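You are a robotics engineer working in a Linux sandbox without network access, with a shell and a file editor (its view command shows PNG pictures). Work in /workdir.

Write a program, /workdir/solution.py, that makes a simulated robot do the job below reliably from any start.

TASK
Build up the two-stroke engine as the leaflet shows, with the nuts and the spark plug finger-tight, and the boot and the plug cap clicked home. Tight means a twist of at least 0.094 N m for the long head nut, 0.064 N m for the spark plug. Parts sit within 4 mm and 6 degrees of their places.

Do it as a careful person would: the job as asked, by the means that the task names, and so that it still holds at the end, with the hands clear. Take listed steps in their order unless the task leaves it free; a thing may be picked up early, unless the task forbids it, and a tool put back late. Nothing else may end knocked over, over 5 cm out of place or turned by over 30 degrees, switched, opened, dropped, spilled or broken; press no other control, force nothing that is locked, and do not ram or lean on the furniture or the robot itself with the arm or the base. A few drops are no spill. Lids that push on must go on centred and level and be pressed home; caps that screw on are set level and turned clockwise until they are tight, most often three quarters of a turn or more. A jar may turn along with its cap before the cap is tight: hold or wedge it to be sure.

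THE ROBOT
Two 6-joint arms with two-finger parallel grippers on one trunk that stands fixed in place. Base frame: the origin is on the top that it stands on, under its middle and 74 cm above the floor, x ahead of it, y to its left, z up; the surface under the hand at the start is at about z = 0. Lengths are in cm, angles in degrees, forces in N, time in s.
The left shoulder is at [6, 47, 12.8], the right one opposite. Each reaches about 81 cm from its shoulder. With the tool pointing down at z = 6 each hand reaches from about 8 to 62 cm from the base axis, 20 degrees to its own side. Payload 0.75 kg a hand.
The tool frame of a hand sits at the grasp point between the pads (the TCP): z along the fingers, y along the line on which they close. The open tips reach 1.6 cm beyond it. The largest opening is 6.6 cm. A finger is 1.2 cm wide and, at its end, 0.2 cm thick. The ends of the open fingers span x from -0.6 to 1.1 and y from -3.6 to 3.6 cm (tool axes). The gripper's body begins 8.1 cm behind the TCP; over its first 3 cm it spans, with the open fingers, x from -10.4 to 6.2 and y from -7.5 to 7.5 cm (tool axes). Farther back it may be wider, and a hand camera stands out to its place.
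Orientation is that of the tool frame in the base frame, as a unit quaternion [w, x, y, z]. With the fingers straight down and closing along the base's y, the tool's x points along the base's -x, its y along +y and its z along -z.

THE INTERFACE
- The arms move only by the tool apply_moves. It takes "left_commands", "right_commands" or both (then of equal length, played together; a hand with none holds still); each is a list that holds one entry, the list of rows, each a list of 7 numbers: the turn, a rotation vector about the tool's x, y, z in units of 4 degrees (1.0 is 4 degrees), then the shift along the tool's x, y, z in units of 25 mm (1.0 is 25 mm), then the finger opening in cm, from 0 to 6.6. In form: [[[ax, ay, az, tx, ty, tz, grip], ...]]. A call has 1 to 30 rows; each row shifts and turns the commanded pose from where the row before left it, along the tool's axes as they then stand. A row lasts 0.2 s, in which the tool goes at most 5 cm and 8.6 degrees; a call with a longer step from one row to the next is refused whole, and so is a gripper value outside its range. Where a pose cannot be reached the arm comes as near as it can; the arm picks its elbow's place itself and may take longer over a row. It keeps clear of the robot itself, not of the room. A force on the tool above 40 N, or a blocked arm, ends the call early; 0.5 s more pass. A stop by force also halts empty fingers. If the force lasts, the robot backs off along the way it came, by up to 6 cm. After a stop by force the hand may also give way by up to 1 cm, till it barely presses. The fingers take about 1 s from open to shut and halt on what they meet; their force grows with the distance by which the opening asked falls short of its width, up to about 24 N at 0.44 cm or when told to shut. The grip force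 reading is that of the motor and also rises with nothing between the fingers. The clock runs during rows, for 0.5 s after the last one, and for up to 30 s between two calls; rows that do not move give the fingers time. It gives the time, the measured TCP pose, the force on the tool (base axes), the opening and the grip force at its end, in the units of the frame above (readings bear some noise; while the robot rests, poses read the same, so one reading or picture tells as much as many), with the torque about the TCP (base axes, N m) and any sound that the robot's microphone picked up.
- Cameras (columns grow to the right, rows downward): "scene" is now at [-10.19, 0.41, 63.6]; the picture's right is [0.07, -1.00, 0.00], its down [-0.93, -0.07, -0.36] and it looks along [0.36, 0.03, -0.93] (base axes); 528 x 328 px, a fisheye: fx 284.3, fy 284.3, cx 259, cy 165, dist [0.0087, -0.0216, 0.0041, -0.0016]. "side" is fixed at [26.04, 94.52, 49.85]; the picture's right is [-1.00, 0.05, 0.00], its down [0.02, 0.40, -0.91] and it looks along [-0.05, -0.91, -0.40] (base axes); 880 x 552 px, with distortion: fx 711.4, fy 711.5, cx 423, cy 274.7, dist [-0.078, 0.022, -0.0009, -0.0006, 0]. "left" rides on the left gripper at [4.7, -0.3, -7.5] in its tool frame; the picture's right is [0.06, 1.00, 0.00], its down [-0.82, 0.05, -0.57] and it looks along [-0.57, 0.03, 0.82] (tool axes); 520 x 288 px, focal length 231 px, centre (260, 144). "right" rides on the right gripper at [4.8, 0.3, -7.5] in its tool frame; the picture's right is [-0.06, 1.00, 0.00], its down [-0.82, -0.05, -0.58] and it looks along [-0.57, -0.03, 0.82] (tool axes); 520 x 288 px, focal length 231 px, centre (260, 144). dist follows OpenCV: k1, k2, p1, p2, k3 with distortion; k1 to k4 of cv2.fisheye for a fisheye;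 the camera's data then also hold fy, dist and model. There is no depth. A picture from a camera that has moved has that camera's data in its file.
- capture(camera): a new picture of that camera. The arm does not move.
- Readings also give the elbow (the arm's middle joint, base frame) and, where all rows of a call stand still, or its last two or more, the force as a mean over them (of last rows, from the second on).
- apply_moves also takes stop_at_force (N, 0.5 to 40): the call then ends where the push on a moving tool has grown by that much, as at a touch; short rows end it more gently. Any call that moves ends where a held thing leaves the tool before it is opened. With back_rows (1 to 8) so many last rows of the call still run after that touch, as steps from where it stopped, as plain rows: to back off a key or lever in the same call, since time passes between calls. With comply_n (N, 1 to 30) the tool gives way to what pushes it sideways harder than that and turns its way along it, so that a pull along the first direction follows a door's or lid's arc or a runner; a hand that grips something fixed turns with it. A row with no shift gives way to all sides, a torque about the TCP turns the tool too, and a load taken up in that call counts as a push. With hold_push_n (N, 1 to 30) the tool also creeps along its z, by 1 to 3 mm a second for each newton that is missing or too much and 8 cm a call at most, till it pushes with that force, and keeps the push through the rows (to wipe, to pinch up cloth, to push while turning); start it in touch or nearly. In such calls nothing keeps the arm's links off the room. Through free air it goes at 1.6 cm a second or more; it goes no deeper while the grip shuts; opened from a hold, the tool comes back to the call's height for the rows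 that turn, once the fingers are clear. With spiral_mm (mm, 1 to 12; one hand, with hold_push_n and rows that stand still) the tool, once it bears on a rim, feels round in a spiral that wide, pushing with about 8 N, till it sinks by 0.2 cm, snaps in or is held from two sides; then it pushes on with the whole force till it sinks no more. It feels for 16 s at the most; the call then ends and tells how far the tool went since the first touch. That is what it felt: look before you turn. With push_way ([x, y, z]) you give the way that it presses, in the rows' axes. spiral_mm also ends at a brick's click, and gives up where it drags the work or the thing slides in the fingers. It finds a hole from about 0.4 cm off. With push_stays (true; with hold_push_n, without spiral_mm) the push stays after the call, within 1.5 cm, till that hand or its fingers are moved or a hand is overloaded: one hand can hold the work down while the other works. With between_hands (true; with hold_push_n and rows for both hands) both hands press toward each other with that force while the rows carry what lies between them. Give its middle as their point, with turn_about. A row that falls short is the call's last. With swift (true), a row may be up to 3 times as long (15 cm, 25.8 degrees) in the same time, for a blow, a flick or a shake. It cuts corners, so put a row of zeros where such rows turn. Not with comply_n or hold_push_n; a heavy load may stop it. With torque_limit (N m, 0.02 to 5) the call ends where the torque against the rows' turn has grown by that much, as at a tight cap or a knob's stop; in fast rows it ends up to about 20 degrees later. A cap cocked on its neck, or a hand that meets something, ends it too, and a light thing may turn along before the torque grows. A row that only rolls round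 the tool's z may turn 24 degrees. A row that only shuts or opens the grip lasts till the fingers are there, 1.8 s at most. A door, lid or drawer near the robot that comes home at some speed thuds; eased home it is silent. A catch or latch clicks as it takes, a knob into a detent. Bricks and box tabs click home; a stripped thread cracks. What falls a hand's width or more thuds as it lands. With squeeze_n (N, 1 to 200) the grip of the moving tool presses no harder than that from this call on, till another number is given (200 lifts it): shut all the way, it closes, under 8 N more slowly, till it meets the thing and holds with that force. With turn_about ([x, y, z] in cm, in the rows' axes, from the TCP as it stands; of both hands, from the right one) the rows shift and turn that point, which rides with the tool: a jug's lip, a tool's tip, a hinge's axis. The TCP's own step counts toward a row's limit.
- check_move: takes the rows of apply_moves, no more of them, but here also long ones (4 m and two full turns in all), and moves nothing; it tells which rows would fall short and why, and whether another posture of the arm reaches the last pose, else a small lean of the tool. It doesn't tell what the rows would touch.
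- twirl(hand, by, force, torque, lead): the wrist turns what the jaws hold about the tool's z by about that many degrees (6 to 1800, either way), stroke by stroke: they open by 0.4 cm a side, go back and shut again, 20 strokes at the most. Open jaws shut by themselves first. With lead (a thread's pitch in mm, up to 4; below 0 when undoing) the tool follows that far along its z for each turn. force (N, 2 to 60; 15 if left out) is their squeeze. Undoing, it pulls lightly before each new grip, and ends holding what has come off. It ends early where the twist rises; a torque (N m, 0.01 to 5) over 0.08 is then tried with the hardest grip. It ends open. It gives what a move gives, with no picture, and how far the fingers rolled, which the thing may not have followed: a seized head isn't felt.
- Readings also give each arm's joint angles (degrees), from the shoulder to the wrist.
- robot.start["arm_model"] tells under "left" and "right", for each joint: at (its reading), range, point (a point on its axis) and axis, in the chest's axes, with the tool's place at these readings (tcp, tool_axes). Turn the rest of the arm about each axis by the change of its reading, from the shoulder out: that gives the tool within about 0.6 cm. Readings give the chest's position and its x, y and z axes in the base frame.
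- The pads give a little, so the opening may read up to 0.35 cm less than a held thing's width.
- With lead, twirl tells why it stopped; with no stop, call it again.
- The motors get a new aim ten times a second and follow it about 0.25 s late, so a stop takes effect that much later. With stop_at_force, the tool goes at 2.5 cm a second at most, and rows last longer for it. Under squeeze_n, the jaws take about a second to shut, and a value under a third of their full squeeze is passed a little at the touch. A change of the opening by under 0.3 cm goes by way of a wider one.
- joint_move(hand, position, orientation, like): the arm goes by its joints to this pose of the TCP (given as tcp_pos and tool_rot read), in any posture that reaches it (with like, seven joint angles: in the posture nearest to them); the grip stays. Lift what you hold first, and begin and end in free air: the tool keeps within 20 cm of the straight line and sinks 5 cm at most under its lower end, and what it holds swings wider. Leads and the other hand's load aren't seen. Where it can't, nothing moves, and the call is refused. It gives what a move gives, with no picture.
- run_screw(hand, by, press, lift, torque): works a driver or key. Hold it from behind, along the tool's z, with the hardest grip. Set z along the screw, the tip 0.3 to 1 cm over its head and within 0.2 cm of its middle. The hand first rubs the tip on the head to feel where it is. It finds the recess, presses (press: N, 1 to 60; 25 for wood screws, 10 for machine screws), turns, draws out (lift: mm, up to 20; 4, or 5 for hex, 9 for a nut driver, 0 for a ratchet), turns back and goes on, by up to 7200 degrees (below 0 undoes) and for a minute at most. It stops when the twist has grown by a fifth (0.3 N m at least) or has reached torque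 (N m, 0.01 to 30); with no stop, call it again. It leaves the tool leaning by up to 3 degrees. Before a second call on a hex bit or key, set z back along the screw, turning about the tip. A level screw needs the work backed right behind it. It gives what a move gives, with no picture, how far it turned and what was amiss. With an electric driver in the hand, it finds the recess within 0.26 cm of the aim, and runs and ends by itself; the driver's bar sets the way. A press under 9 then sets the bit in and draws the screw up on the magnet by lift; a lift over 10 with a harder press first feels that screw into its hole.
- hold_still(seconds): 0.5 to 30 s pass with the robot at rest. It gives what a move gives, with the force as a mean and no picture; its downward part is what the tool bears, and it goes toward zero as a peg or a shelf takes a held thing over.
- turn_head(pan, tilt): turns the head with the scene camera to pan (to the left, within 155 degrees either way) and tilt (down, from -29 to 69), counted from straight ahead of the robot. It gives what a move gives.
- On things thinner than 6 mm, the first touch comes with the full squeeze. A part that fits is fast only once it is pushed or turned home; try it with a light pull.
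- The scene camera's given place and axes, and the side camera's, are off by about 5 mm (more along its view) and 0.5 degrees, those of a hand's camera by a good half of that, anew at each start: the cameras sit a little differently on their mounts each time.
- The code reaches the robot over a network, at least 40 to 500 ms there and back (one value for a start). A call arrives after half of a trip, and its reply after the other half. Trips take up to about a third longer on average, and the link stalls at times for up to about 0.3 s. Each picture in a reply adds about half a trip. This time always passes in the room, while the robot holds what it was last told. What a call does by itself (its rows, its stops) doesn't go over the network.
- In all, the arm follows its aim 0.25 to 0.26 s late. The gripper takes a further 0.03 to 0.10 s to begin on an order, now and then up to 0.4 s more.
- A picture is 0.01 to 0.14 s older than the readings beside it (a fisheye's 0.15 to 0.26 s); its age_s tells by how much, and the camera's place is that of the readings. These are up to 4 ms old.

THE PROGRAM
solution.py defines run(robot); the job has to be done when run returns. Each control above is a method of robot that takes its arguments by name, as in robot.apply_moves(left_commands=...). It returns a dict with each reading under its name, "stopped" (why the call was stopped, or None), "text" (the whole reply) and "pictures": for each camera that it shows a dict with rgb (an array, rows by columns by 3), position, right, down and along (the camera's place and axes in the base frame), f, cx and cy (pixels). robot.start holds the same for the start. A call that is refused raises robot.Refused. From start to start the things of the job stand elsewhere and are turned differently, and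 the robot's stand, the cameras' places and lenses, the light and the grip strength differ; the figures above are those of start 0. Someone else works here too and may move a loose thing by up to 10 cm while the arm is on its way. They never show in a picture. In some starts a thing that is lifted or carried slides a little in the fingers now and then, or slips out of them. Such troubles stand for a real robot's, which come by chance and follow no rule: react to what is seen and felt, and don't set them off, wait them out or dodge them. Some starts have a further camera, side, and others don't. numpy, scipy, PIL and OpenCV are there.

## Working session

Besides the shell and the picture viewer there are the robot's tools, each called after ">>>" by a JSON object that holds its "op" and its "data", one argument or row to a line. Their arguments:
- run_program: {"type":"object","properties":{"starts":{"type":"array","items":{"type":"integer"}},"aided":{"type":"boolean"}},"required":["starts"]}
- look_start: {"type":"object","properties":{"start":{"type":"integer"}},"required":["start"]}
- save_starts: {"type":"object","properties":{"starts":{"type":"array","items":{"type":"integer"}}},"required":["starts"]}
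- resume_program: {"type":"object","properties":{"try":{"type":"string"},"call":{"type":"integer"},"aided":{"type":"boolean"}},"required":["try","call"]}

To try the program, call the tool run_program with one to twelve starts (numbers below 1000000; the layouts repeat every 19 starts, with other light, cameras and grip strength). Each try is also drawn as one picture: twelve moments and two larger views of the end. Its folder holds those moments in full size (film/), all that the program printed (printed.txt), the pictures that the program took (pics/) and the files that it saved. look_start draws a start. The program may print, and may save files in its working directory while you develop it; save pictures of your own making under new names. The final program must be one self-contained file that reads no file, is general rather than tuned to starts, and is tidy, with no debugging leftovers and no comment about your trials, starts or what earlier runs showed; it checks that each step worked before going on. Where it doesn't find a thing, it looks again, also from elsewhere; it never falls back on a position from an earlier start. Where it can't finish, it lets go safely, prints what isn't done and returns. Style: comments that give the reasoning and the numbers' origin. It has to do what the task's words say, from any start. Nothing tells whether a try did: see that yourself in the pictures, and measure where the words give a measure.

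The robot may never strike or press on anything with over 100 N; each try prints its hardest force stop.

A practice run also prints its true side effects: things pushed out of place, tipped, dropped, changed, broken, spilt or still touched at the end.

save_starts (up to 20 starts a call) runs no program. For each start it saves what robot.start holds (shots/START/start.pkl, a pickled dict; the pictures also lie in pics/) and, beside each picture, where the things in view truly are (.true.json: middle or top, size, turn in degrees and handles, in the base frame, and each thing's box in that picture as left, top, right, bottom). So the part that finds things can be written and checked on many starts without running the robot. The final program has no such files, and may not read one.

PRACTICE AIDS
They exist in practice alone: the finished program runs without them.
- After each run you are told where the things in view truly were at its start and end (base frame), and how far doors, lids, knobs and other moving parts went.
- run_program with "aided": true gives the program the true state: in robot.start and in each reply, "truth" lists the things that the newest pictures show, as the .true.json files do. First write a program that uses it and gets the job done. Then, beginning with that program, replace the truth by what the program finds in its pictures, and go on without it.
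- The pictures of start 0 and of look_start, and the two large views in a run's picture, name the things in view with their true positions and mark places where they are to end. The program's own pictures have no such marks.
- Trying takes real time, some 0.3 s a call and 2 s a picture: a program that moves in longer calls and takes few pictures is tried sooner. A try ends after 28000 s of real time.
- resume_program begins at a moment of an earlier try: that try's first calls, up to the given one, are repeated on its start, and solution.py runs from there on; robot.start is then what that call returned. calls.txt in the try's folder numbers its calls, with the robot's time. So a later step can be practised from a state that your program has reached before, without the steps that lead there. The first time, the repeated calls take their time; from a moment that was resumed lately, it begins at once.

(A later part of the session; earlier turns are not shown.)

```bash
cd /workdir; cat src/a_geometry.py src/b_vision.py
```

```text
import functools
import itertools
from dataclasses import dataclass

import cv2
import numpy as np
from scipy.spatial import ConvexHull, cKDTree
from scipy.spatial.transform import Rotation

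# ======================================================================================
# Poses. A pose is a 4 x 4 matrix; lengths are in cm and angles in degrees throughout.
# ======================================================================================

X, Y, Z = np.eye(3)


def unit(v):
    return v / np.maximum(np.linalg.norm(v, axis=-1, keepdims=True), 1e-12)


def turn(rotvec):
    """The rotation matrix of a rotation vector in degrees."""
    return cv2.Rodrigues(np.radians(np.asarray(rotvec, float)))[0]


def rotvec(R):
    return np.degrees(Rotation.from_matrix(R[:3, :3]).as_rotvec())


def pose(p=(0, 0, 0), R=None):
    T = np.eye(4)
    T[:3, 3] = p
    if R is not None:
        T[:3, :3] = R
    return T


def inv(T):
    return pose(-T[:3, :3].T @ T[:3, 3], T[:3, :3].T)


def place(T, points):
    return np.asarray(points, float) @ T[:3, :3].T + T[:3, 3]


def nudged(T, d):
    """T shifted by d[:3] and turned about its own origin by d[3:], both in the outer axes."""
    return pose(T[:3, 3] + d[:3], turn(d[3:]) @ T[:3, :3])


def offset(T, T0):
    """The d for which nudged(T0, d) is T."""
    return np.r_[T[:3, 3] - T0[:3, 3], rotvec(T[:3, :3] @ T0[:3, :3].T)]


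def angle(a, b):
    return np.degrees(np.arccos(np.clip(unit(a) @ unit(b), -1, 1)))


def swing(a, b):
    """The shortest rotation that takes the direction a to b."""
    return turn(unit(np.cross(a, b)) * angle(a, b))


# ======================================================================================
# Shapes. Every thing is a set of convex solids, some with bores along the thing's z.
# ======================================================================================

def thinned(points, spacing):
    """The first of the points in each cube of that size."""
    return points[np.sort(np.unique(np.floor(points / spacing), axis=0, return_index=True)[1])]


class Solid:
    """The convex hull of some points. bores are (x, y, radius); paint names the colour."""

    def __init__(self, points, paint, bores=(), edged=True):
        self.hull = hull = ConvexHull(points)
        self.points = np.asarray(points, float)[hull.vertices]
        self.paint, self.bores, self.edged = paint, bores, edged
        self.planes = np.unique(hull.equations.round(5), axis=0)
        self.low, self.high = self.points.min(0), self.points.max(0)

    def edges(self, step):
        """Rows of point, direction, the two faces' normals and length along every edge."""
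        hull, rows = self.hull, []
        for i, j in itertools.product(range(len(hull.simplices)), range(3)):
            other = hull.neighbors[i, j]
            n1, n2 = hull.equations[i, :3], hull.equations[other, :3]
            if other < i or n1 @ n2 > 0.9999:
                continue
            a, b = hull.points[np.delete(hull.simplices[i], j)]
            length = np.linalg.norm(b - a)
            count = int(np.ceil(length / step))
            rows += [[*(a + (b - a) * (k + 0.5) / count), *(b - a) / length, *n1, *n2, length / count]
                     for k in range(count)]
        for x, y, r in self.bores:
            count = max(16, int(2 * np.pi * r / step))
            for (z, n), a in itertools.product(((self.low[2], -1), (self.high[2], 1)),
                                               np.arange(count) * 2 * np.pi / count):
                c, s = np.cos(a), np.sin(a)
                rows.append([x + r * c, y + r * s, z, -s, c, 0, 0, 0, n, -c, -s, 0, 2 * np.pi * r / count])
        return np.array(rows)

    def skin(self, spacing):
        """Points all over the surface, at most about spacing apart, corners first."""
        points = [self.points]
        for corners in self.hull.points[self.hull.simplices]:
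            a, b, c = corners[np.argsort(-np.linalg.norm(corners[[1, 2, 0]] - corners[[2, 0, 1]], axis=1))]
            u, v = np.meshgrid(*(np.linspace(0, 1, 2 + int(2 * np.linalg.norm(p - a) / spacing)) for p in (b, c)))
            u, v = u[u + v < 1.001], v[u + v < 1.001]
            points.append(a + np.outer(u, b - a) + np.outer(v, c - a))
        return thinned(np.vstack(points), spacing)

    def entry(self, eye, rays):
        """How far along each ray, in units of its length, it enters the solid (inf: never)."""
        with np.errstate(divide="ignore", invalid="ignore"):
            a, b = (self.low - eye) / rays, (self.high - eye) / rays
            near = np.nonzero(np.minimum(a, b).max(1) <= np.maximum(a, b).min(1))[0]
            result = np.full(len(rays), np.inf)
            if not len(near):
                return result
            slope = rays[near] @ self.planes[:, :3].T
            t = -(self.planes[:, :3] @ eye + self.planes[:, 3]) / slope
        enter = np.where(slope < 0, t, 0).max(1)
        leave = np.where(slope >= 0, t, np.inf).min(1)
        for x, y, r in self.bores:
            o, d = eye[:2] - (x, y), rays[near, :2]
            a, b = (d * d).sum(1) + 1e-12, d @ o
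            root = np.sqrt(np.maximum(b * b - a * (o @ o - r * r), 0))
            enter = np.where((enter > (-b - root) / a) & (enter < (root - b) / a), (root - b) / a, enter)
        result[near] = np.where(enter < leave, enter, np.inf)
        return result


def ring(r, sides=24, x=0, y=0, phase=0):
    a = np.arange(sides) * 2 * np.pi / sides + np.radians(phase)
    return np.c_[x + r * np.cos(a), y + r * np.sin(a)]


def prism(outline, z0, z1, paint, **more):
    return Solid([(x, y, z) for x, y in outline for z in (z0, z1)], paint, **more)


def box(x0, x1, y0, y1, z0, z1, paint, **more):
    return prism([(x0, y0), (x1, y0), (x1, y1), (x0, y1)], z0, z1, paint, **more)


def plate(width, length, corner, z0, z1, paint, **more):
    """A plate about the z axis, width along x and length along y, with round corners."""
    arc = ring(corner, 20)[:6] + (width / 2 - corner, length / 2 - corner)
    return prism([p * s for p in arc for s in ((1, 1), (1, -1), (-1, 1), (-1, -1))], z0, z1, paint, **more)


def lathe(profile, paint, at=(0, 0), sides=24, axis=2, phase=0, **more):
    """A turned solid from (radius, height) pairs; with axis 0 it lies along x, at (y, z)."""
    points = np.array([(x, y, h) for r, h in profile for x, y in ring(r, sides, *at, phase)])
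    return Solid(points if axis == 2 else points[:, [2, 0, 1]], paint, **more)


def rod(r, h0, h1, paint, at=(0, 0), **more):
    return lathe([(r, h0), (r, h1)], paint, at, **more)


class Shape:
    """Solids in one frame, with their edges sampled every step cm."""

    def __init__(self, solids, step=0.25):
        self.solids = solids
        parts = [s.edges(step) if s.edged else np.zeros((0, 13)) for s in solids]
        rows = np.vstack(parts)
        self.owner = np.repeat(np.arange(len(parts)), [len(p) for p in parts])
        self.edge, self.tangent, self.n1, self.n2 = (rows[:, i:i + 3] for i in (0, 3, 6, 9))
        self.length = rows[:, 12]
        # Faces that meet at over 37 degrees show a crease; flatter edges show only as an outline.
        self.crease = (self.n1 * self.n2).sum(1) < 0.8
        self.points = np.vstack([s.points for s in solids])
        self.low, self.high = self.points.min(0), self.points.max(0)
        self.middle, self.radius = (self.low + self.high) / 2, np.linalg.norm(self.high - self.low) / 2

    @functools.cache
    def skin(self, spacing):
        return thinned(np.vstack([s.skin(spacing) for s in self.solids]), spacing)

    def facing(self, eye):
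        """The numbers of the edge samples that can show from eye (in the shape's frame)."""
        a, b = ((eye - self.edge) * self.n1).sum(1) > 0, ((eye - self.edge) * self.n2).sum(1) > 0
        return np.nonzero((a != b) | (self.crease & a))[0]

    def entry(self, eye, rays):
        """The distance to the first solid on each ray, and that solid's number."""
        depth, which = np.full(len(rays), np.inf), np.zeros(len(rays), int)
        with np.errstate(divide="ignore", invalid="ignore"):
            a, b = (self.low - eye) / rays, (self.high - eye) / rays
        near = np.nonzero(np.minimum(a, b).max(1) <= np.maximum(a, b).min(1))[0]
        if len(near):
            each = np.array([s.entry(eye, rays[near]) for s in self.solids])
            depth[near], which[near] = each.min(0), each.argmin(0)
        return depth, which


# ======================================================================================
# Fitting shapes to pictures by their edges.
# ======================================================================================

def sample(image, uv):
    """Bilinear values of a float32 image at uv (any leading shape); 0 outside it."""
    flat = uv.reshape(-1, 2).astype(np.float32)
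    rows = -(-len(flat) // 1024)
    grid = np.resize(flat, (rows, 1024, 2))
    values = cv2.remap(image, grid, None, cv2.INTER_LINEAR)
    return values.reshape(rows * 1024, -1)[:len(flat)].reshape(*uv.shape[:-1], -1)


class View:
    """One picture, with its lens, its camera's pose T and its edge maps."""

    def __init__(self, picture):
        self.rgb = picture["rgb"]
        self.size = np.array(self.rgb.shape[1::-1])
        self.f = np.array([picture["f"], picture.get("fy", picture["f"])])
        self.centre = np.array([picture["cx"], picture["cy"]]) - 0.5
        self.fisheye = picture["dist"] if picture.get("model") == "fisheye" else None
        u, _, vt = np.linalg.svd(np.array([picture["right"], picture["down"], picture["along"]]).T)
        self.T = pose(picture["position"], u @ vt)
        # The root lifts the dark parts' edges; dividing by the mean takes out the exposure.
        self.tone = np.sqrt(self.rgb.astype(np.float32) + 6)
        self.tone *= 10 / self.tone.mean()
        smooth = cv2.GaussianBlur(self.tone, (0, 0), 0.6)
        self.gx, self.gy = (cv2.Scharr(smooth, -1, *d, scale=1 / 32) for d in ((1, 0), (0, 1)))
        # Each pixel's edge direction as a doubled angle, of length 1 at a strong edge. Summed
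        # along a model's edges this rewards agreement and comes to nothing on mere clutter.
        xx, xy, yy = ((a * b).mean(2) for a, b in ((self.gx, self.gx), (self.gx, self.gy), (self.gy, self.gy)))
        self.grain = {0: np.dstack([xx - yy, 2 * xy]) / (xx + yy + 0.25 ** 2)[..., None]}

    def project(self, Q):
        """Pixels of points given in the camera's frame."""
        if self.fisheye is None:
            return Q[..., :2] / np.maximum(Q[..., 2:], 0.01) * self.f + self.centre
        r = np.maximum(np.linalg.norm(Q[..., :2], axis=-1, keepdims=True), 1e-9)
        a = np.arctan2(r, Q[..., 2:])
        return Q[..., :2] / r * a * np.polyval([*self.fisheye[::-1], 1], a * a) * self.f + self.centre

    def rays(self, uv):
        """Unit rays through pixels, in the camera's frame."""
        n = (np.asarray(uv, float) - self.centre) / self.f
        if self.fisheye is not None:
            r = np.maximum(np.linalg.norm(n, axis=-1, keepdims=True), 1e-9)
            a = r
            for _ in range(5):
                a = r / np.polyval([*self.fisheye[::-1], 1], a * a)
            n = n / r * np.tan(np.minimum(a, 1.5))
        return unit(np.concatenate([n, np.ones_like(n[..., :1])], -1))

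    def inside(self, uv, border=2):
        return ((uv > border) & (uv < self.size - 1 - border)).all(-1)

    def agreement(self, uv, normal, blur=0):
        """How well the picture's edges at uv lie across the given normals, from -1 to 1."""
        if blur not in self.grain:
            self.grain[blur] = cv2.GaussianBlur(self.grain[0], (0, 0), blur)
        e = sample(self.grain[blur], uv)
        return e[..., 0] * (normal[..., 0] ** 2 - normal[..., 1] ** 2) + e[..., 1] * 2 * normal[..., 0] * normal[..., 1]

    def nearest_edges(self, uv, normal, reach):
        """Along each normal, the offset in pixels to the likeliest edge within reach, and its weight."""
        t = np.arange(-np.ceil(reach * 2 + 1), np.ceil(reach * 2 + 1) + 1) / 2
        at = uv[:, None] + normal[:, None] * t[:, None]
        gx, gy = sample(self.gx, at), sample(self.gy, at)
        nx, ny = normal[:, None, :1], normal[:, None, 1:]
        across = np.sqrt(((gx * nx + gy * ny) ** 2).mean(2))
        along = np.sqrt(((gy * nx - gx * ny) ** 2).mean(2))
        before, here, after = across[:, :-2], across[:, 1:-1], across[:, 2:]
        clean = np.maximum(here - 1.5 * along[:, 1:-1], 0)
        merit = (here > before) * (here >= after) * clean / (clean + 0.5) * np.exp(-(t[1:-1] / reach) ** 2)
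        best = np.arange(len(uv)), merit.argmax(1)
        peak = 0.25 * (before - after)[best] / np.minimum((before + after - 2 * here)[best], -1e-6)
        weight = (merit[best] > 0) * clean[best] ** 2 / (clean[best] ** 2 + 0.2 ** 2)
        return t[1:-1][best[1]] + np.clip(peak, -0.5, 0.5), weight


class Outline:
    """The edges of a shape that show in a view, given its pose T and those of the things that
    may hide it (pairs of shape and pose), all in the camera's frame."""

    def __init__(self, view, shape, T, others=(), limit=1500):
        self.view = view
        eye = inv(T)[:3, 3]
        k = shape.facing(eye)
        k = k[shape.length[k] > 0]
        Q = place(T, shape.edge[k])
        k = k[(Q[:, 2] > 1) & view.inside(view.project(Q))]
        sparse = max(1, len(k) // (3 * limit))
        k = k[::sparse]
        # An edge counts as hidden by what lies over 0.6 mm in front of it.
        rays = shape.edge[k] - eye
        k = k[shape.entry(eye, rays)[0] > 1 - 0.06 / np.linalg.norm(rays, axis=1)]
        for other, To in others:
            back = inv(To)
            rays = place(T, shape.edge[k]) @ back[:3, :3].T
            k = k[other.entry(back[:3, 3], rays)[0] > 1 - 0.15 / np.linalg.norm(rays, axis=1)]
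        stride = 1 + len(k) // limit
        self.index = k = k[::stride]
        self.points, self.tangent = shape.edge[k], shape.tangent[k]
        # Each sample's weight is the number of pixels of edge that it stands for.
        self.weight = self.seen(T)[3] * shape.length[k] * stride * sparse

    def seen(self, T):
        """Points in the camera's frame, pixels, normals and pixels per cm; T may be many poses."""
        Rt = np.swapaxes(T[..., :3, :3], -1, -2)
        Q = self.points @ Rt + T[..., None, :3, 3]
        uv = self.view.project(Q)
        d = (self.view.project(Q + 0.01 * self.tangent @ Rt) - uv) / 0.01
        return Q, uv, unit(d[..., ::-1] * (1, -1)), np.linalg.norm(d, axis=-1)

    def score(self, T, blur=0):
        """The share of the outline that the picture bears out at the pose or poses T."""
        if not len(self.points):
            return np.zeros(T.shape[:-2])
        _, uv, normal, _ = self.seen(T)
        return self.view.agreement(uv, normal, blur) @ self.weight / (self.weight.sum() + 10)

    def misfit(self, T, reach):
        """Offsets to the picture's edges, their weights, and their change with a nudge of T."""
        if not len(self.points):
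            return np.zeros(0), np.zeros(0), np.zeros((0, 6))
        Q, uv, normal, _ = self.seen(T)
        gap, weight = self.view.nearest_edges(uv, normal, reach)
        by_shift = np.stack([((self.view.project(Q + 1e-3 * a) - uv) * normal).sum(1) / 1e-3 for a in np.eye(3)], 1)
        by_turn = np.radians(np.cross(Q - T[:3, 3], by_shift))
        # Neighbouring pixels err together: 6 px of edge count as one measure, good to 0.5 px.
        return gap, weight * self.weight / (6 * 0.5 ** 2), np.hstack([by_shift, by_turn])


def refine(outline, T, d, information, reaches):
    """Robust least squares for the nudge d that lays T's outline on the picture's edges, when
    it is believed beforehand to be zero with that information. Returns d and its information."""
    for reach in reaches:
        gap, weight, J = outline.misfit(nudged(T, d), reach)
        step = np.zeros(6)
        for _ in range(4):
            w = weight / (1 + ((gap - J @ step) / (0.35 * reach)) ** 2) ** 2
            H = information + J.T @ (J * w[:, None])
            step = np.linalg.solve(H, J.T @ (w * gap) - information @ d)
        d = d + step
    return d, H


def slight(T, T0):
    """offset(T, T0) for poses that hardly differ."""
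    D = T[:3, :3] @ T0[:3, :3].T
    return np.r_[T[:3, 3] - T0[:3, 3], np.degrees([D[2, 1], D[0, 2], D[1, 0]])]


def many_nudged(T, d):
    out = np.tile(T, (len(d), 1, 1))
    out[:, :3, :3] = Rotation.from_rotvec(d[:, 3:], degrees=True).as_matrix() @ T[:3, :3]
    out[:, :3, 3] += d[:, :3]
    return out


def search(score, covariance, count=1200, keep=4, blurs=(3, 2, 1.2, 0.7)):
    """The best few of many random nudges, bred over rounds on ever sharper edge maps.
    score(nudges, blur) rates them; they are drawn from the given covariance."""
    rng = np.random.default_rng(0)
    root = np.linalg.cholesky(covariance + 1e-10 * np.eye(len(covariance)))
    z = 1.2 * rng.normal(size=(count, len(root)))
    z[0] = 0
    for i, blur in enumerate(blurs):
        merit = score(z @ root.T, blur)
        order = np.argsort(-merit * np.exp(-0.015 * (z * z).sum(1)))
        if i == len(blurs) - 1:
            return z[order[:keep]] @ root.T
        best = z[order[:count // 40]]
        z = np.vstack([best, np.repeat(best, 20, 0) + 0.45 * 0.55 ** i * rng.normal(size=(20 * len(best), len(root)))])
```

```bash
cd /workdir; cat src/c_things.py src/d_belief.py
```

```text
# ======================================================================================
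# The things, measured from close pictures. A part's frame has its origin under its middle and
# the base frame's axes when the part sits in its place; the engine's is on the table under the bore.
# ======================================================================================

STUDS = [(2.1, 2.5), (-2.1, -2.5), (2.1, -2.5), (-2.1, 2.5)]    # crosswise, the order for the nuts
MAT_LOW, MAT_HIGH = np.array([-12, -38, 0]), np.array([14, 38, 0.9])
DECK, STUD_TOP, INLET = 11.2, 22.05, (0, 8.4, 8.57)


def crankcase():
    case = dict(paint="grey", axis=0, sides=32)
    solids = [box(-6.5, 6.5, -11, 11, 0.9, 1.58, "blue"), box(-2.94, 2.94, -3.5, 3.5, 8, DECK, "grey"),
              rod(4.44, -3.55, 3.55, at=(0, 6.16), **case), rod(3.82, -5.52, -3.68, at=(0, 6.16), **case),
              rod(2.86, -3.2, 3.2, at=(-7.18, 4.96), **case), rod(1.91, 12.37, 15.9, "grey", sides=32),
              rod(2.07, DECK - 0.1, DECK + 0.01, "grey", sides=32),
              rod(0.8, DECK, 12.4, "grey", edged=False), rod(1.2, 3.5, 5.6, at=(0, 6.16), edged=False, **case)]
    # The inlet block is four walls round the pocket's floor.
    solids += [box(x0, x1, y0, y1, 1.58, top, "grey") for x0, x1, y0, y1, top in (
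        (-2.36, 2.36, 3, 7.08, INLET[2]), (-2.36, 2.36, 9.73, 10.77, INLET[2]), (-1.53, 1.53, 7.08, 9.73, 5.9),
        (-2.36, -1.53, 7.08, 9.73, INLET[2]), (1.53, 2.36, 7.08, 9.73, INLET[2]))]
    solids += [rod(0.28, DECK, STUD_TOP, "grey", at, sides=16) for at in STUDS]
    solids += [rod(0.64, 1.58, 2.07, "grey", (x, y), sides=12) for x in (-5.2, 5.2) for y in (-9.7, 9.7)]
    return Shape(solids, 0.2)


def bench():
    """The mat, and on it the crankcase's stops and the wooden holders and pegs."""
    solids = [box(*np.c_[MAT_LOW, MAT_HIGH].flat, "mat"), rod(1.3, 0.9, 2.3, "wood", (6.5, -29), bores=[(6.5, -29, 0.7)]),
              rod(0.45, 0.9, 1.25, "wood", (6.5, -34.5), sides=12)]
    for s in (-1, 1):
        solids += [box(6.62 * s, 8.07 * s, -5, 5, 0.9, 1.55, "wood"), box(-3.5, 3.5, 11.13 * s, 12.6 * s, 0.9, 1.55, "wood"),
                   box(-7.7, -4.3, 20 + 1.5 * s, 20 + 2.1 * s, 0.9, 3.4, "wood")]
    for y in (-17.5, -22.5, -27.5, -32.5):
        solids += [rod(r, 0.9, top, "wood", (x, y), sides=12) for r, top, x in ((0.5, 1.8, -7.5), (0.24, 2.2, -7.5), (0.22, 1.25, -1.5))]
    return Shape(solids, 0.3)


def leaflet():
    """An A3 card that leans back by 30 degrees on its stand; its origin is at the lower edge."""
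    face = [(x, y, z) for y in (-21.2, 21.2) for x, z in ((0, 0.18), (15.24, 26.3), (15.26, 26.29), (0.02, 0.17))]
    return Shape([Solid(face, "grey"), box(0.3, 17, -21.2, 21.2, 0, 0.2, "grey", edged=False),
                  Solid([(x, y, z) for y in (-19, 19) for x, z in ((0.5, 0.1), (17, 0.1), (13, 21))], "grey", edged=False)], 0.4)


def holes(bore, stud):
    return [(0, 0, bore)] + [(x, y, stud) for x, y in STUDS]


def barrel():
    def stub(r, y0, y1):
        return Solid([(x, y, z) for x, z in ring(r, 24, 0, 2.03) for y in (y0, y1)], "grey")
    solids = [plate(5.8, 6.8, 0.6, 6.2, 6.6, "grey", bores=holes(2.02, 0.36)), plate(5.8, 6.8, 0.6, 0, 0.6, "grey"),
              stub(1.29, -3, -6.23), stub(1.53, -6.23, -6.8)]
    for i in range(6):
        fin = plate(5.8, 10.4, 0.9, 5.38 - 0.84 * i, 5.68 - 0.84 * i, "grey")
        # The three lower fins stop short of the exhaust stub.
        solids.append(fin if i < 3 else Solid(fin.points + np.outer(fin.points[:, 1] < 0, 1.8 * Y), "grey"))
    return Shape(solids + [box(-2.4, 2.4, -2.9, 2.9, 0.3, 6.15, "grey", edged=False)], 0.2)


def head():
    bores = holes(0.72, 0.37)
    solids = [plate(5.75, 10.35, 0.75, 0, 1.1, "grey"), rod(1.14, 1.1, 2.8, "grey", bores=bores[:1])]
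    solids += [rod(0.8, 1.1, 2.8, "grey", bore[:2], bores=[bore]) for bore in bores[1:]]
    fins = [(-2.72, 2.72, y) for y in (1.35, 3.69, 4.34, 4.98)] + [(-1.4, 1.4, 2.5), (0.9, 2.72, 0.45), (-2.72, -0.9, 0.45)]
    return Shape(solids + [box(x0, x1, s * y - 0.12, s * y + 0.12, 1.1, 2.7, "grey") for x0, x1, y in fins for s in (-1, 1)], 0.2)


def reed():
    wedge = [(1.37 * x, half * y, z) for x in (-1, 1) for y in (-1, 1) for half, z in ((1.12, 2.47), (1.12, 1.72), (0.2, 0))]
    return Shape([box(-2.17, 2.17, -2.24, 2.24, 2.47, 3.52, "blue"), Solid(wedge, "blue"),
                  lathe([(1.03, 3.52), (1.03, 4.6), (0.83, 4.8)], "blue")], 0.15)


def boot():
    return Shape([rod(1.6, 0, 3.2, "grey", bores=[(0, 0, 1.15)]), rod(1.68, 0.38, 1.12, "grey", bores=[(0, 0, 1.6)])], 0.15)


def plug():
    return Shape([rod(0.62, 0, 1.1, "grey"), rod(0.94, 1.1, 1.35, "grey"), rod(0.76, 1.35, 1.6, "grey"),
                  rod(0.91, 1.6, 2.7, "grey", sides=6), rod(0.54, 2.7, 5.72, "grey"), rod(0.26, 5.72, 6.65, "grey", sides=16)], 0.1)


def cap():
    dome = [(0.92 * np.cos(a), 4.35 + np.sin(a)) for a in np.radians([0, 25, 50, 75])]
    return Shape([lathe([(0.92, 0)] + dome, "red")], 0.1)


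def finger(side):
    """A finger in the tool's frame with the jaws shut. Its pad toes in by 6 degrees, so that the
    tip pinches first. Only the long edges near the tip are sharp enough to fit."""
    def section(z):
        return [(x, side * y, z) for x in (-0.11 - 0.36 * (1.6 - z), 0.87 + 0.197 * (1.6 - z))
                for y in (-0.018 + 0.1007 * (1.6 - z), 0.15 + 0.4515 * (1.6 - z))]
    shape = Shape([Solid(section(1.6) + section(-3.2), "grey"),
                   box(-2.6, 2.65, 0.4 * side, 2.9 * side, -6.2, -4.2, "grey", edged=False),
                   Solid(section(-3.1) + section(-4.5), "grey", edged=False)], 0.1)
    x, y, z = np.abs(shape.edge[:, 0] - 0.38), np.abs(shape.edge[:, 1]), shape.edge[:, 2]
    outer = y > 0.1 + 0.3 * (1.6 - z)
    shape.length = shape.length * (z > -2.2) * ((z > 1.55) | (x > 0.4) & (outer == (shape.edge[:, 0] > 0.38)))
    return shape


CRANKCASE, BENCH, LEAFLET, FINGERS = crankcase(), bench(), leaflet(), {side: finger(side) for side in (-1, 1)}
SHAPES = {"reed block": reed(), "boot": boot(), "barrel": barrel(), "head": head(), "spark plug": plug(), "plug cap": cap(),
          "green gasket": Shape([plate(5.8, 7.0, 0.6, 0, 0.16, "green", bores=holes(2.12, 0.41))], 0.15),
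          "copper gasket": Shape([plate(5.8, 6.6, 0.6, 0, 0.16, "copper", bores=holes(2.12, 0.41))], 0.15),
          "washer": Shape([rod(0.745, 0, 0.28, "brass", sides=32, bores=[(0, 0, 0.34)])], 0.08),
          "nut": Shape([rod(0.745, 0, 2.2, "grey", sides=6)], 0.08)}


# ======================================================================================
# What is known: one Kalman filter over the things' poses and the arms' and cameras' errors.
# ======================================================================================

def spread(shift, tilt, rise=None, yaw=None):
    """The covariance of a nudge from its deviations; those along and about z may differ."""
    return np.diag([shift, shift, shift if rise is None else rise, tilt, tilt, tilt if yaw is None else yaw]) ** 2.0


class Unknown:
    """A pose, or six joint angles, with its six rows in the filter."""

    def __init__(self, belief, value, covariance):
        self.belief, self.rows = belief, np.arange(6) + len(belief.covariance)
        belief.covariance = np.pad(belief.covariance, (0, 6))
        belief.unknowns.append(self)
        self.reset(value, covariance)

    @property
    def covariance(self):
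        return self.belief.covariance[np.ix_(self.rows, self.rows)]

    def reset(self, value, covariance):
        self.value = value
        self.loosen(covariance, keep=0)

    def loosen(self, covariance, keep=1.0):
        """Add doubt, after scaling the old error by keep."""
        self.belief.covariance[self.rows] *= keep
        self.belief.covariance[:, self.rows] *= keep
        self.belief.covariance[np.ix_(self.rows, self.rows)] += covariance

    def shifted(self, d):
        return self.value + d if self.value.ndim == 1 else nudged(self.value, d)


class Belief:
    def __init__(self):
        self.unknowns, self.covariance = [], np.zeros((0, 0))

    def linear(self, chain, unknowns):
        """The pose chain(), its change with the unknowns that it depends on, and its covariance."""
        T, J = chain(), np.zeros((6, len(self.covariance)))
        for unknown in unknowns:
            value = unknown.value
            for row, d in zip(unknown.rows, 1e-4 * np.eye(6)):
                unknown.value = unknown.shifted(d)
                J[:, row] = slight(chain(), T) / 1e-4
                unknown.value = value
        return T, J, J @ self.covariance @ J.T

    def learn(self, chain, unknowns, d, H):
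        """Take in a fit which found chain() to be nudged by d, with the information H in all."""
        T0, J, covariance = self.linear(chain, unknowns)
        gained, values = H - np.linalg.inv(covariance), [u.value for u in self.unknowns]
        change, reached = np.zeros(len(self.covariance)), np.zeros(6)
        # The first errors are some degrees, too much for one linear step.
        for _ in range(1 + 2 * (np.abs(d).max() > 0.3)):
            if change.any():
                T, J, covariance = self.linear(chain, unknowns)
                reached = offset(T, T0)
            gain = self.covariance @ J.T @ np.linalg.inv(np.eye(6) + gained @ covariance)
            change = gain @ (H @ d - gained @ (reached - J @ change))
            for unknown, value in zip(self.unknowns, values):
                unknown.value = value
                unknown.value = unknown.shifted(change[unknown.rows])
        self.covariance = self.covariance - gain @ gained @ J @ self.covariance
        self.covariance = (self.covariance + self.covariance.T) / 2


class Thing(Unknown):
    """A thing with its pose: in the base frame, or in the tool's frame while a hand holds it."""

    def __init__(self, belief, name, shape, T, covariance):
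        super().__init__(belief, T, covariance)
        self.name, self.shape, self.hand, self.built_in = name, shape, None, False

    @property
    def T(self):
        return self.hand.tool() @ self.value if self.hand else self.value

    @property
    def middle(self):
        return place(self.T, self.shape.middle)
```

```bash
cd /workdir; cat src/e_arm.py src/f_scene.py
```

```text
# ======================================================================================
# An arm. Its joints stick, so it is steered joint by joint, each aim leading by the friction.
# ======================================================================================

# From the arm's model: shoulder to elbow (set off by CROOK degrees), on to the wrist, on to the TCP.
UPPER_ARM, CROOK, FOREARM, HAND = 30.594, 11.31, 30.0, 20.0
# The joints' ranges, less a margin and less the stretched elbow and straight wrist.
JOINT_LOW, JOINT_HIGH = np.array([[-170, -99, 28, -168, 12, -169], [170, 66, 170, 168, 122, 169]])
DOWN = np.diag([-1.0, 1, -1])
WIDE = 6.6


def about(axis, degrees):
    """Rotation matrices about one axis for any number of angles."""
    K = np.cross(np.eye(3), axis)
    a = np.radians(degrees)[..., None, None]
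    return np.eye(3) + np.sin(a) * K + (1 - np.cos(a)) * (K @ K)


def forward(shoulder, q):
    """The tool's poses and the elbow's places for joint angles q (..., 6)."""
    waist = about(Z, q[..., 0])
    elbow = shoulder + UPPER_ARM * (waist @ about(Y, q[..., 1] + CROOK))[..., 2]
    forearm = waist @ about(Y, q[..., 1] + q[..., 2])
    T = np.tile(np.eye(4), (*q.shape[:-1], 1, 1))
    T[..., :3, :3] = forearm @ about(Z, q[..., 3]) @ about(Y, q[..., 4]) @ about(Z, q[..., 5])
    T[..., :3, 3] = elbow + FOREARM * forearm[..., 2] + HAND * T[..., :3, 2]
    return T, elbow


def inverse(shoulder, T):
    """Joint angles, elbow up, for the tool's poses T (..., 4, 4); out of reach it is stretched."""
    def arc(y, x):
        return np.degrees(np.arctan2(y, x))

    def corner(side, other, opposite):
        return np.degrees(np.arccos(np.clip((side ** 2 + other ** 2 - opposite ** 2) / (2 * side * other), -1, 1)))
    x, y, z = np.moveaxis(T[..., :3, 3] - HAND * T[..., :3, 2] - shoulder, -1, 0)
    reach, lean = np.sqrt(x * x + y * y + z * z), arc(np.hypot(x, y), z)
    upper, fore = lean - corner(UPPER_ARM, reach, FOREARM) - CROOK, lean + corner(FOREARM, reach, UPPER_ARM)
    M = np.swapaxes(about(Z, arc(y, x)) @ about(Y, fore), -1, -2) @ T[..., :3, :3]
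    return np.stack([arc(y, x), upper, fore - upper, arc(M[..., 1, 2], M[..., 0, 2]),
                     arc(np.hypot(M[..., 0, 2], M[..., 1, 2]), M[..., 2, 2]), arc(M[..., 2, 1], -M[..., 2, 0])], -1)


def leeway(q):
    """Degrees to the nearest joint's limit; below zero the angles cannot be taken up."""
    return np.minimum(q - JOINT_LOW, JOINT_HIGH - q).min(-1)


def read_pose(reply, side):
    w, x, y, z = reply[side + "_tool_rot"]
    return pose(reply[side + "_tcp_pos"], Rotation.from_quat([x, y, z, w]).as_matrix())


class Arm:
    def __init__(self, robot, side, belief):
        self.robot, self.side, self.load = robot, side, None
        self.shoulder = np.array([6, 47 if side == "left" else -47, 12.8])
        # The true hand is off its readings by a constant error in each joint, a shift of the
        # base, and a small rest that changes with the posture. The camera sits a little off, too.
        self.errors = Unknown(belief, np.zeros(6), 1.8 ** 2 * np.eye(6))
        self.base = Unknown(belief, np.eye(4), spread(0.25, 0.03))
        self.rest = Unknown(belief, np.zeros(6), spread(0.05, 0.12))
        camera = View(robot.start["pictures"][side]).T
        self.mount = Unknown(belief, inv(read_pose(robot.start, side)) @ camera, spread(0.3, 0.35))
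        self.unknowns = [self.errors, self.base, self.rest, self.mount]
        # A moving joint trails its aim by friction; sag is the part that has no direction.
        self.friction, self.sag = np.array([0.3, 0.5, 0.55, 0.25, 0.25, 0.35]), np.zeros(6)
        self.q, self.grip = None, WIDE
        self.note(robot.start)
        self.aim, self.adrift = self.q, True

    def note(self, reply):
        """Take the joint angles from a reply; the TCP's reading is the finer one and trims them."""
        self.reply, self.width = reply, reply[self.side + "_grip_width"]
        self.force, self.torque = (np.array(reply[self.side + key]) for key in ("_wrist_force", "_ft_torque"))
        q = np.delete(reply[self.side + "_joint angles"], 2)
        if self.side == "left":
            q = q * (-1, 1, 1, -1, 1, -1)
        T = forward(self.shoulder, q)[0]
        weights = 1 / np.array([0.015] * 3 + [0.06] * 3)
        J, gap = self.jacobian(q, np.zeros(3)) * weights[:, None], offset(read_pose(reply, self.side), T) * weights
        q = q + np.linalg.solve(J.T @ J + np.eye(6) / 0.04 ** 2, J.T @ gap)
        if self.q is not None:
            keep = np.exp(-np.linalg.norm(q - self.q) / 25)
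            self.rest.value = self.rest.value * keep
            self.rest.loosen((1 - keep ** 2) * spread(0.05, 0.12), keep)
        self.q = q

    def jacobian(self, q, point):
        """The nudge of a point of the tool for one degree of each joint."""
        T = forward(self.shoulder, q + np.vstack([np.zeros(6), 1e-4 * np.eye(6)]))[0] @ pose(point)
        return np.array([slight(moved, T[0]) for moved in T[1:]]).T / 1e-4

    def tool(self):
        """The true pose of the tool, as far as it is known."""
        return nudged(self.base.value @ forward(self.shoulder, self.q + self.errors.value)[0], self.rest.value)

    def camera(self):
        return self.tool() @ self.mount.value

    def joints(self, T):
        """The readings at which the tool truly has the pose or poses T."""
        T = np.array(T)
        T[..., :3, 3] -= self.rest.value[:3]
        T[..., :3, :3] = turn(-self.rest.value[3:]) @ T[..., :3, :3]
        return inverse(self.shoulder, inv(self.base.value) @ T) - self.errors.value

    def send(self, aims, **options):
        """Play one row for each aim, more where a step is too long. False if it was cut short."""
        rows = []
        for aim in aims:
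            ends = forward(self.shoulder, np.array([self.aim, aim]))[0]
            d = offset(ends[1], ends[0])
            parts = 1 + int(max(np.linalg.norm(d[:3]) / 4.6, np.linalg.norm(d[3:]) / 8))
            T = forward(self.shoulder, np.linspace(self.aim, aim, parts + 1))[0]
            for step in np.linalg.inv(T[:-1]) @ T[1:]:
                rows.append([*map(float, rotvec(step) / 4), *map(float, step[:3, 3] / 2.5), float(self.grip)])
            self.aim = aim
        for i in range(0, len(rows), 30):
            reply = self.robot.apply_moves(**{self.side + "_commands": [rows[i:i + 30]]}, **options)
            self.note(reply)
            if reply["stopped"] or "short" in reply["text"]:
                # The robot has put its aim somewhere near the hand, we don't know just where.
                self.aim, self.adrift = self.q, True
                return False
        return True

    def sync(self):
        """In free air, a joint move to where the hand is makes its aim known again."""
        T = forward(self.shoulder, self.q)[0]
        x, y, z, w = Rotation.from_matrix(T[:3, :3]).as_quat()
        self.aim, self.adrift, self.sag = self.q, False, np.zeros(6)
        self.note(self.robot.joint_move(hand=self.side, position=T[:3, 3].tolist(), orientation=[w, x, y, z]))

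    def follow(self, path, free=True, **options):
        """Take the joints through path, a row for each entry, and end with no lead left, so that
        they do not creep on. In free air the miss at the end teaches the friction."""
        start, path = self.q, np.array(path)
        steps = np.diff(path, axis=0, prepend=[start])
        way = np.sign(steps) * (np.abs(steps) > 0.003)
        aims = path + self.sag + way * self.friction
        done = self.send([*aims, aims[-1], path[-1] + self.sag], **options)
        if done and free:
            sliding = (way[-1] * (self.q - path[-min(len(path), 4)] + steps[-min(len(path), 4)]) > 0.25)
            miss = np.clip(path[-1] - self.q, -0.4, 0.4) * sliding
            self.sag = self.sag + 0.3 * miss
            self.friction = np.clip(self.friction + 0.2 * miss * way[-1], 0.1, 1.2)
        return done

    def line(self, T, speed=1.0, **options):
        """Move the tool straight to T by speed cm a row, slowing at the end."""
        here = self.tool()
        d = offset(T, here)
        count = 1 + int(1.5 * max(np.linalg.norm(d[:3]), np.linalg.norm(d[3:]) / 4) / speed)
        shares = np.sin(np.linspace(0, np.pi / 2, count + 1)[1:])
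        return self.follow(self.joints(many_nudged(here, np.outer(shares, d))), **options)

    def settle(self, T, point, tolerance, tries=6):
        """Bring a point of the tool, and its axes, to where they are in T. tolerance holds six
        lengths and angles that count alike. A joint that is moved ends some 0.07 degrees off,
        so each try moves only those joints whose move is expected to do more good than harm."""
        for _ in range(tries):
            gap = offset(T @ pose(point), self.tool() @ pose(point)) / tolerance
            J = self.jacobian(self.q + self.errors.value, point) / np.array(tolerance)[:, None]
            best, change = gap @ gap - 0.5, None
            for chosen in list(itertools.product((0, 1), repeat=6))[1:]:
                step = np.linalg.lstsq(J * chosen, gap, rcond=None)[0]
                loss = ((gap - J @ step) ** 2).sum() + ((0.07 * J * chosen) ** 2).sum()
                if loss < best:
                    best, change = loss, step * chosen
            if change is None or not self.follow([self.q + 0.7 * change, self.q + change]):
                break
        return offset(T @ pose(point), self.tool() @ pose(point))

    def jaws(self, opening, **options):
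        self.grip = float(np.clip(opening, 0, WIDE))
        return self.send([self.aim] * 2, **options)


# ======================================================================================
# The scene: looking at the things, and moving a hand among them without touching any.
# ======================================================================================

def hand_points():
    """Points on the gripper and a finger, each with the radius that covers the gaps between them."""
    def cover(solid, spacing, radius):
        points = solid.skin(spacing)
        return np.c_[points, np.full(len(points), radius)]
    body = [box(-1.8, 2.1, -7.6, 7.6, -10.3, -7.9, "grey"), box(-3.6, 3.2, -2.3, 2.3, -14, -9, "grey"),
            box(-11, -4, -2.7, 2.7, -14, -11.5, "grey"), box(-9.6, -7, -2.7, 2.7, -11.5, -9.9, "grey"),
            box(-3, 3, -3, 3, -22, -14, "grey")]
    body = [cover(solid, 1.6, 0.8) for solid in body] + [cover(box(2.5, 6.1, -0.9, 0.9, -9.2, -7.2, "grey"), 0.7, 0.3)]
    fine, coarse = cover(FINGERS[1].solids[0], 0.3, 0.1), cover(FINGERS[1].solids[0], 0.8, 0.3)
    return np.vstack(body), np.vstack([fine[fine[:, 2] > -0.2], coarse[coarse[:, 2] <= -0.2],
                                       cover(box(-2.5, 2.5, 0.6, 2.7, -7.5, -4.2, "grey"), 1.1, 0.5)])


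BODY_POINTS, FINGER_POINTS = hand_points()
# The robot's own fixed parts: the head's mast on its foot, and each arm's base with its box behind.
MAST = Shape([rod(5.3, 0, 7, "grey", edged=False), Solid([(x - 0.16 * z, y, z) for z in (5, 64) for x, y in ring(3)], "grey")], 5)
ARM_BASE = Shape([rod(10.5, 0, 1.5, "grey", sides=8), rod(7, 0, 8, "grey"), rod(5, 8, 15, "grey"), box(-20, 0, -4.5, 4.5, 0, 5, "grey")], 5)


class Room:
    """The obstacles for one arm at one moment, leaving out some things."""

    def __init__(self, scene, arm, without=()):
        self.arm, self.bench = arm, inv(scene.bench.T)
        other = scene.other(arm)
        clouds = [place(t.T, t.shape.skin(0.8 if t.shape is LEAFLET else 0.3)) for t in scene.things
                  if t not in (scene.bench, arm.load, *without)]
        wood = BENCH.skin(0.3)
        clouds += [place(scene.bench.T, wood[wood[:, 2] > 1]), MAST.skin(1.0)]
        clouds += [ARM_BASE.skin(1.0) + a.shoulder * (1, 1, 0) for a in (arm, other)]
        self.tree = cKDTree(np.vstack(clouds))
        self.other = cKDTree(self.points(other, other.q[None], other.width, None)[0][0])

    @staticmethod
    def points(arm, q, opening, load):
        """Points on the forearm, the hand and what it holds (a shape and its pose), with their radii."""
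        finger = FINGER_POINTS + (0, opening / 2, 0, 0)
        local = [BODY_POINTS, finger, finger * (1, -1, 1, 1)]
        if load:
            skin = place(load[1], load[0].skin(0.7))
            local.append(np.c_[skin, np.full(len(skin), 0.2)])
        local = np.vstack(local)
        T, elbow = forward(arm.shoulder, q + arm.errors.value)
        wrist = T[:, :3, 3] - HAND * T[:, :3, 2]
        forearm = elbow[:, None] + (wrist - elbow)[:, None] * np.linspace(0, 1, 13)[:, None]
        points = np.concatenate([local[:, :3] @ np.swapaxes(T[:, :3, :3], 1, 2) + T[:, None, :3, 3], forearm], 1)
        return place(arm.base.value, points), np.r_[local[:, 3], np.full(13, 3.8)]

    def clearance(self, q, opening, load=None, enough=2.5):
        """The gap between the arm and everything else at each of the joint angles q (n, 6)."""
        points, radii = self.points(self.arm, q, opening, load)
        gap = np.empty(points.shape[:2])
        for part, radius in ((slice(None, -13), 0.8), (slice(-13, None), 3.8)):
            gap[:, part] = self.tree.query(points[:, part], distance_upper_bound=enough + radius)[0]
        on_bench = place(self.bench, points)
        beside = np.maximum(np.maximum(MAT_LOW - on_bench, on_bench - MAT_HIGH)[..., :2].max(-1), 0)
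        over_mat = on_bench[..., 2] - MAT_HIGH[2]
        floor = np.minimum(on_bench[..., 2], np.where(beside > 0, np.hypot(beside, np.maximum(over_mat, 0)), over_mat))
        gap = (np.minimum(gap, floor) - radii).min(1)
        return np.minimum(np.minimum(gap, enough), self.other.query(points[:, ::5], distance_upper_bound=11)[0].min(1) - 8)

    def route(self, goal, margin):
        """Corners of a way in joint space to goal that keeps the margin, or None. Near its two
        ends it may come as close as they are. It tries straight, then over the top, then at random."""
        arm, rng = self.arm, np.random.default_rng(1)
        load = arm.load and (arm.load.shape, arm.load.value)
        ends = np.array([arm.q, goal])
        gaps = self.clearance(ends, arm.width, load, margin)

        def free(a, b):
            q = np.linspace(a, b, 2 + int(travel(a, b) / max(margin, 1.5)))
            need = np.minimum(margin, (gaps - 0.15 + 0.15 * travel(q[:, None], ends)).min(1))
            return all((self.clearance(q[i::4], arm.width, load, margin) >= need[i::4]).all() for i in range(min(4, len(q))))

        def raised(q, height):
            T = forward(arm.shoulder, q)[0]
            higher = inverse(arm.shoulder, pose(height * Z) @ T)
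            return higher if leeway(higher) > 0 else np.clip(q - (0, 1.3 * height, 0, 0, 0, 0), JOINT_LOW, JOINT_HIGH)

        def shortened(way):
            if len(way) < 3:
                return way
            last = next(i for i in range(len(way) - 1, 0, -1) if i == 1 or free(way[0], way[i]))
            return way[:1] + shortened(way[last:])
        if free(*ends):
            return list(ends)
        trees = [[[q]] for q in ends]
        for attempt in range(400):
            mine, theirs = trees[attempt % 2], trees[1 - attempt % 2]
            if attempt < 8:
                way, target = mine[-1], raised(mine[0][0], 5 + 6 * (attempt // 2))
            else:
                target = ends[0] + rng.random() * (ends[1] - ends[0]) + rng.normal(size=6) * (20, 25, 25, 20, 20, 25) - (0, 15, 0, 0, 0, 0)
                target = np.clip(target, JOINT_LOW, JOINT_HIGH)
                way = min(mine, key=lambda w: travel(w[-1], target))
                target = way[-1] + (target - way[-1]) * min(1, 30 / travel(way[-1], target))
            if free(way[-1], target):
                mine.append(way + [target])
                for meeting in sorted(theirs, key=lambda w: travel(w[-1], target))[:3]:
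                    if free(target, meeting[-1]):
                        whole = mine[-1] + meeting[::-1]
                        return shortened(whole[::-1] if attempt % 2 else whole)
        return None


def travel(a, b):
    """About how many cm the hand moves between two sets of joint angles."""
    return np.linalg.norm((a - b) * (0.9, 0.9, 0.7, 0.4, 0.45, 0.22), axis=-1)


class Scene:
    def __init__(self, robot):
        self.robot, self.belief, self.things = robot, Belief(), []
        self.arms = [Arm(robot, side, self.belief) for side in ("left", "right")]
        self.bench = self.crankcase = None
        self.margin = 5.0    # until the arms are calibrated

    def other(self, arm):
        return self.arms[arm is self.arms[0]]

    def add(self, name, shape, T, covariance):
        self.things.append(Thing(self.belief, name, shape, T, covariance))
        return self.things[-1]

    def go(self, arm, goal, speed=4.0):
        """Take the arm round the obstacles to the joint angles goal. False if it didn't get there."""
        way = Room(self, arm).route(goal, self.margin)
        if way is None:
            return False
        if arm.adrift:
            arm.sync()
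        path = []
        for a, b in zip(way, way[1:]):
            # Speed up and slow down within about three rows.
            count = 3 + int(max(travel(a, b) / speed, np.abs(a - b).max() / (2 * speed)))
            pace = np.minimum(np.minimum(np.arange(count), np.arange(count)[::-1]) + 0.5, 2.5).cumsum()
            path += list(a + np.outer(pace / pace[-1], b - a))
        return arm.follow(path)

    def look(self, arm, first=(), fingers=False):
        """Take a picture with the hand's camera and learn from every known thing in it.
        Returns the view, whose scores tell how well each thing was borne out."""
        view = View(self.robot.capture(camera=arm.side)["pictures"][arm.side])
        self.study(view, arm, first, fingers)
        return view

    def study(self, view, arm, first=(), fingers=False):
        jaws = {side: lambda side=side: inv(arm.mount.value) @ pose((0, side * arm.width / 2, 0)) for side in FINGERS}
        if fingers:
            for side, chain in jaws.items():
                self.measure(view, FINGERS[side], chain, [arm.mount], [])
        view.scores = {}

        def chain_of(thing):
            if thing.hand is arm:
                return lambda: inv(arm.mount.value) @ thing.value
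            return lambda: inv(arm.camera()) @ thing.T

        def size(thing):
            return thing.shape.radius / np.linalg.norm(place(chain_of(thing)(), thing.shape.middle))
        # Big, well-known things come first: they fix the camera for the small ones.
        known = [t for t in self.things if t is not arm.load and t not in first]
        order = sorted(known, key=lambda t: (t is not self.crankcase, t is not self.bench, -size(t)))
        for thing in [t for t in [arm.load] if t] + order + [t for t in first if t is not arm.load]:
            if size(thing) > 0.015:
                others = [(FINGERS[side], chain()) for side, chain in jaws.items()]
                others += [(t.shape, chain_of(t)()) for t in self.things if t is not thing]
                thing.loosen(spread(0.005, 0.01) * (thing is not self.bench))
                unknowns = [thing, arm.mount] if thing.hand is arm else [thing, *arm.unknowns]
                view.scores[thing] = self.measure(view, thing.shape, chain_of(thing), unknowns, others)
        view.T = arm.camera()
        view.fingers = [(FINGERS[side], chain()) for side, chain in jaws.items()]

    def measure(self, view, shape, chain, unknowns, others):
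        """Fit a shape whose pose in the camera's frame is chain(). Returns the share of its
        outline that was found, or None if too little of it can be seen."""
        outline = Outline(view, shape, chain(), others, 800)
        if outline.weight.sum() < 25:
            return None
        T, _, covariance = self.belief.linear(chain, unknowns)
        information = np.linalg.inv(covariance)
        J = outline.misfit(T, 1)[2]
        doubt = np.sqrt(np.average(((J @ covariance) * J).sum(1), weights=outline.weight))    # in pixels
        if outline.weight.sum() < 20 * doubt:
            return None
        starts = [np.zeros(6)]
        if doubt > 1:
            rough = Outline(view, shape, T, others, 150)
            starts += list(search(lambda d, blur: rough.score(many_nudged(T, d), blur), covariance, keep=3))
        fits = [refine(outline, T, d, information, (2.5, 2, 1.5)) for d in starts]
        d, H = max(fits, key=lambda fit: outline.score(nudged(T, fit[0])) - 0.004 * fit[0] @ information @ fit[0])
        if doubt > 1:
            outline = Outline(view, shape, nudged(T, d), others, 800)
            d, H = refine(outline, T, d, information, (2, 1.5, 1.5))
        score = float(outline.score(nudged(T, d)))
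        if score > 0.25:
            self.belief.learn(chain, unknowns, d, H)
        return score
```

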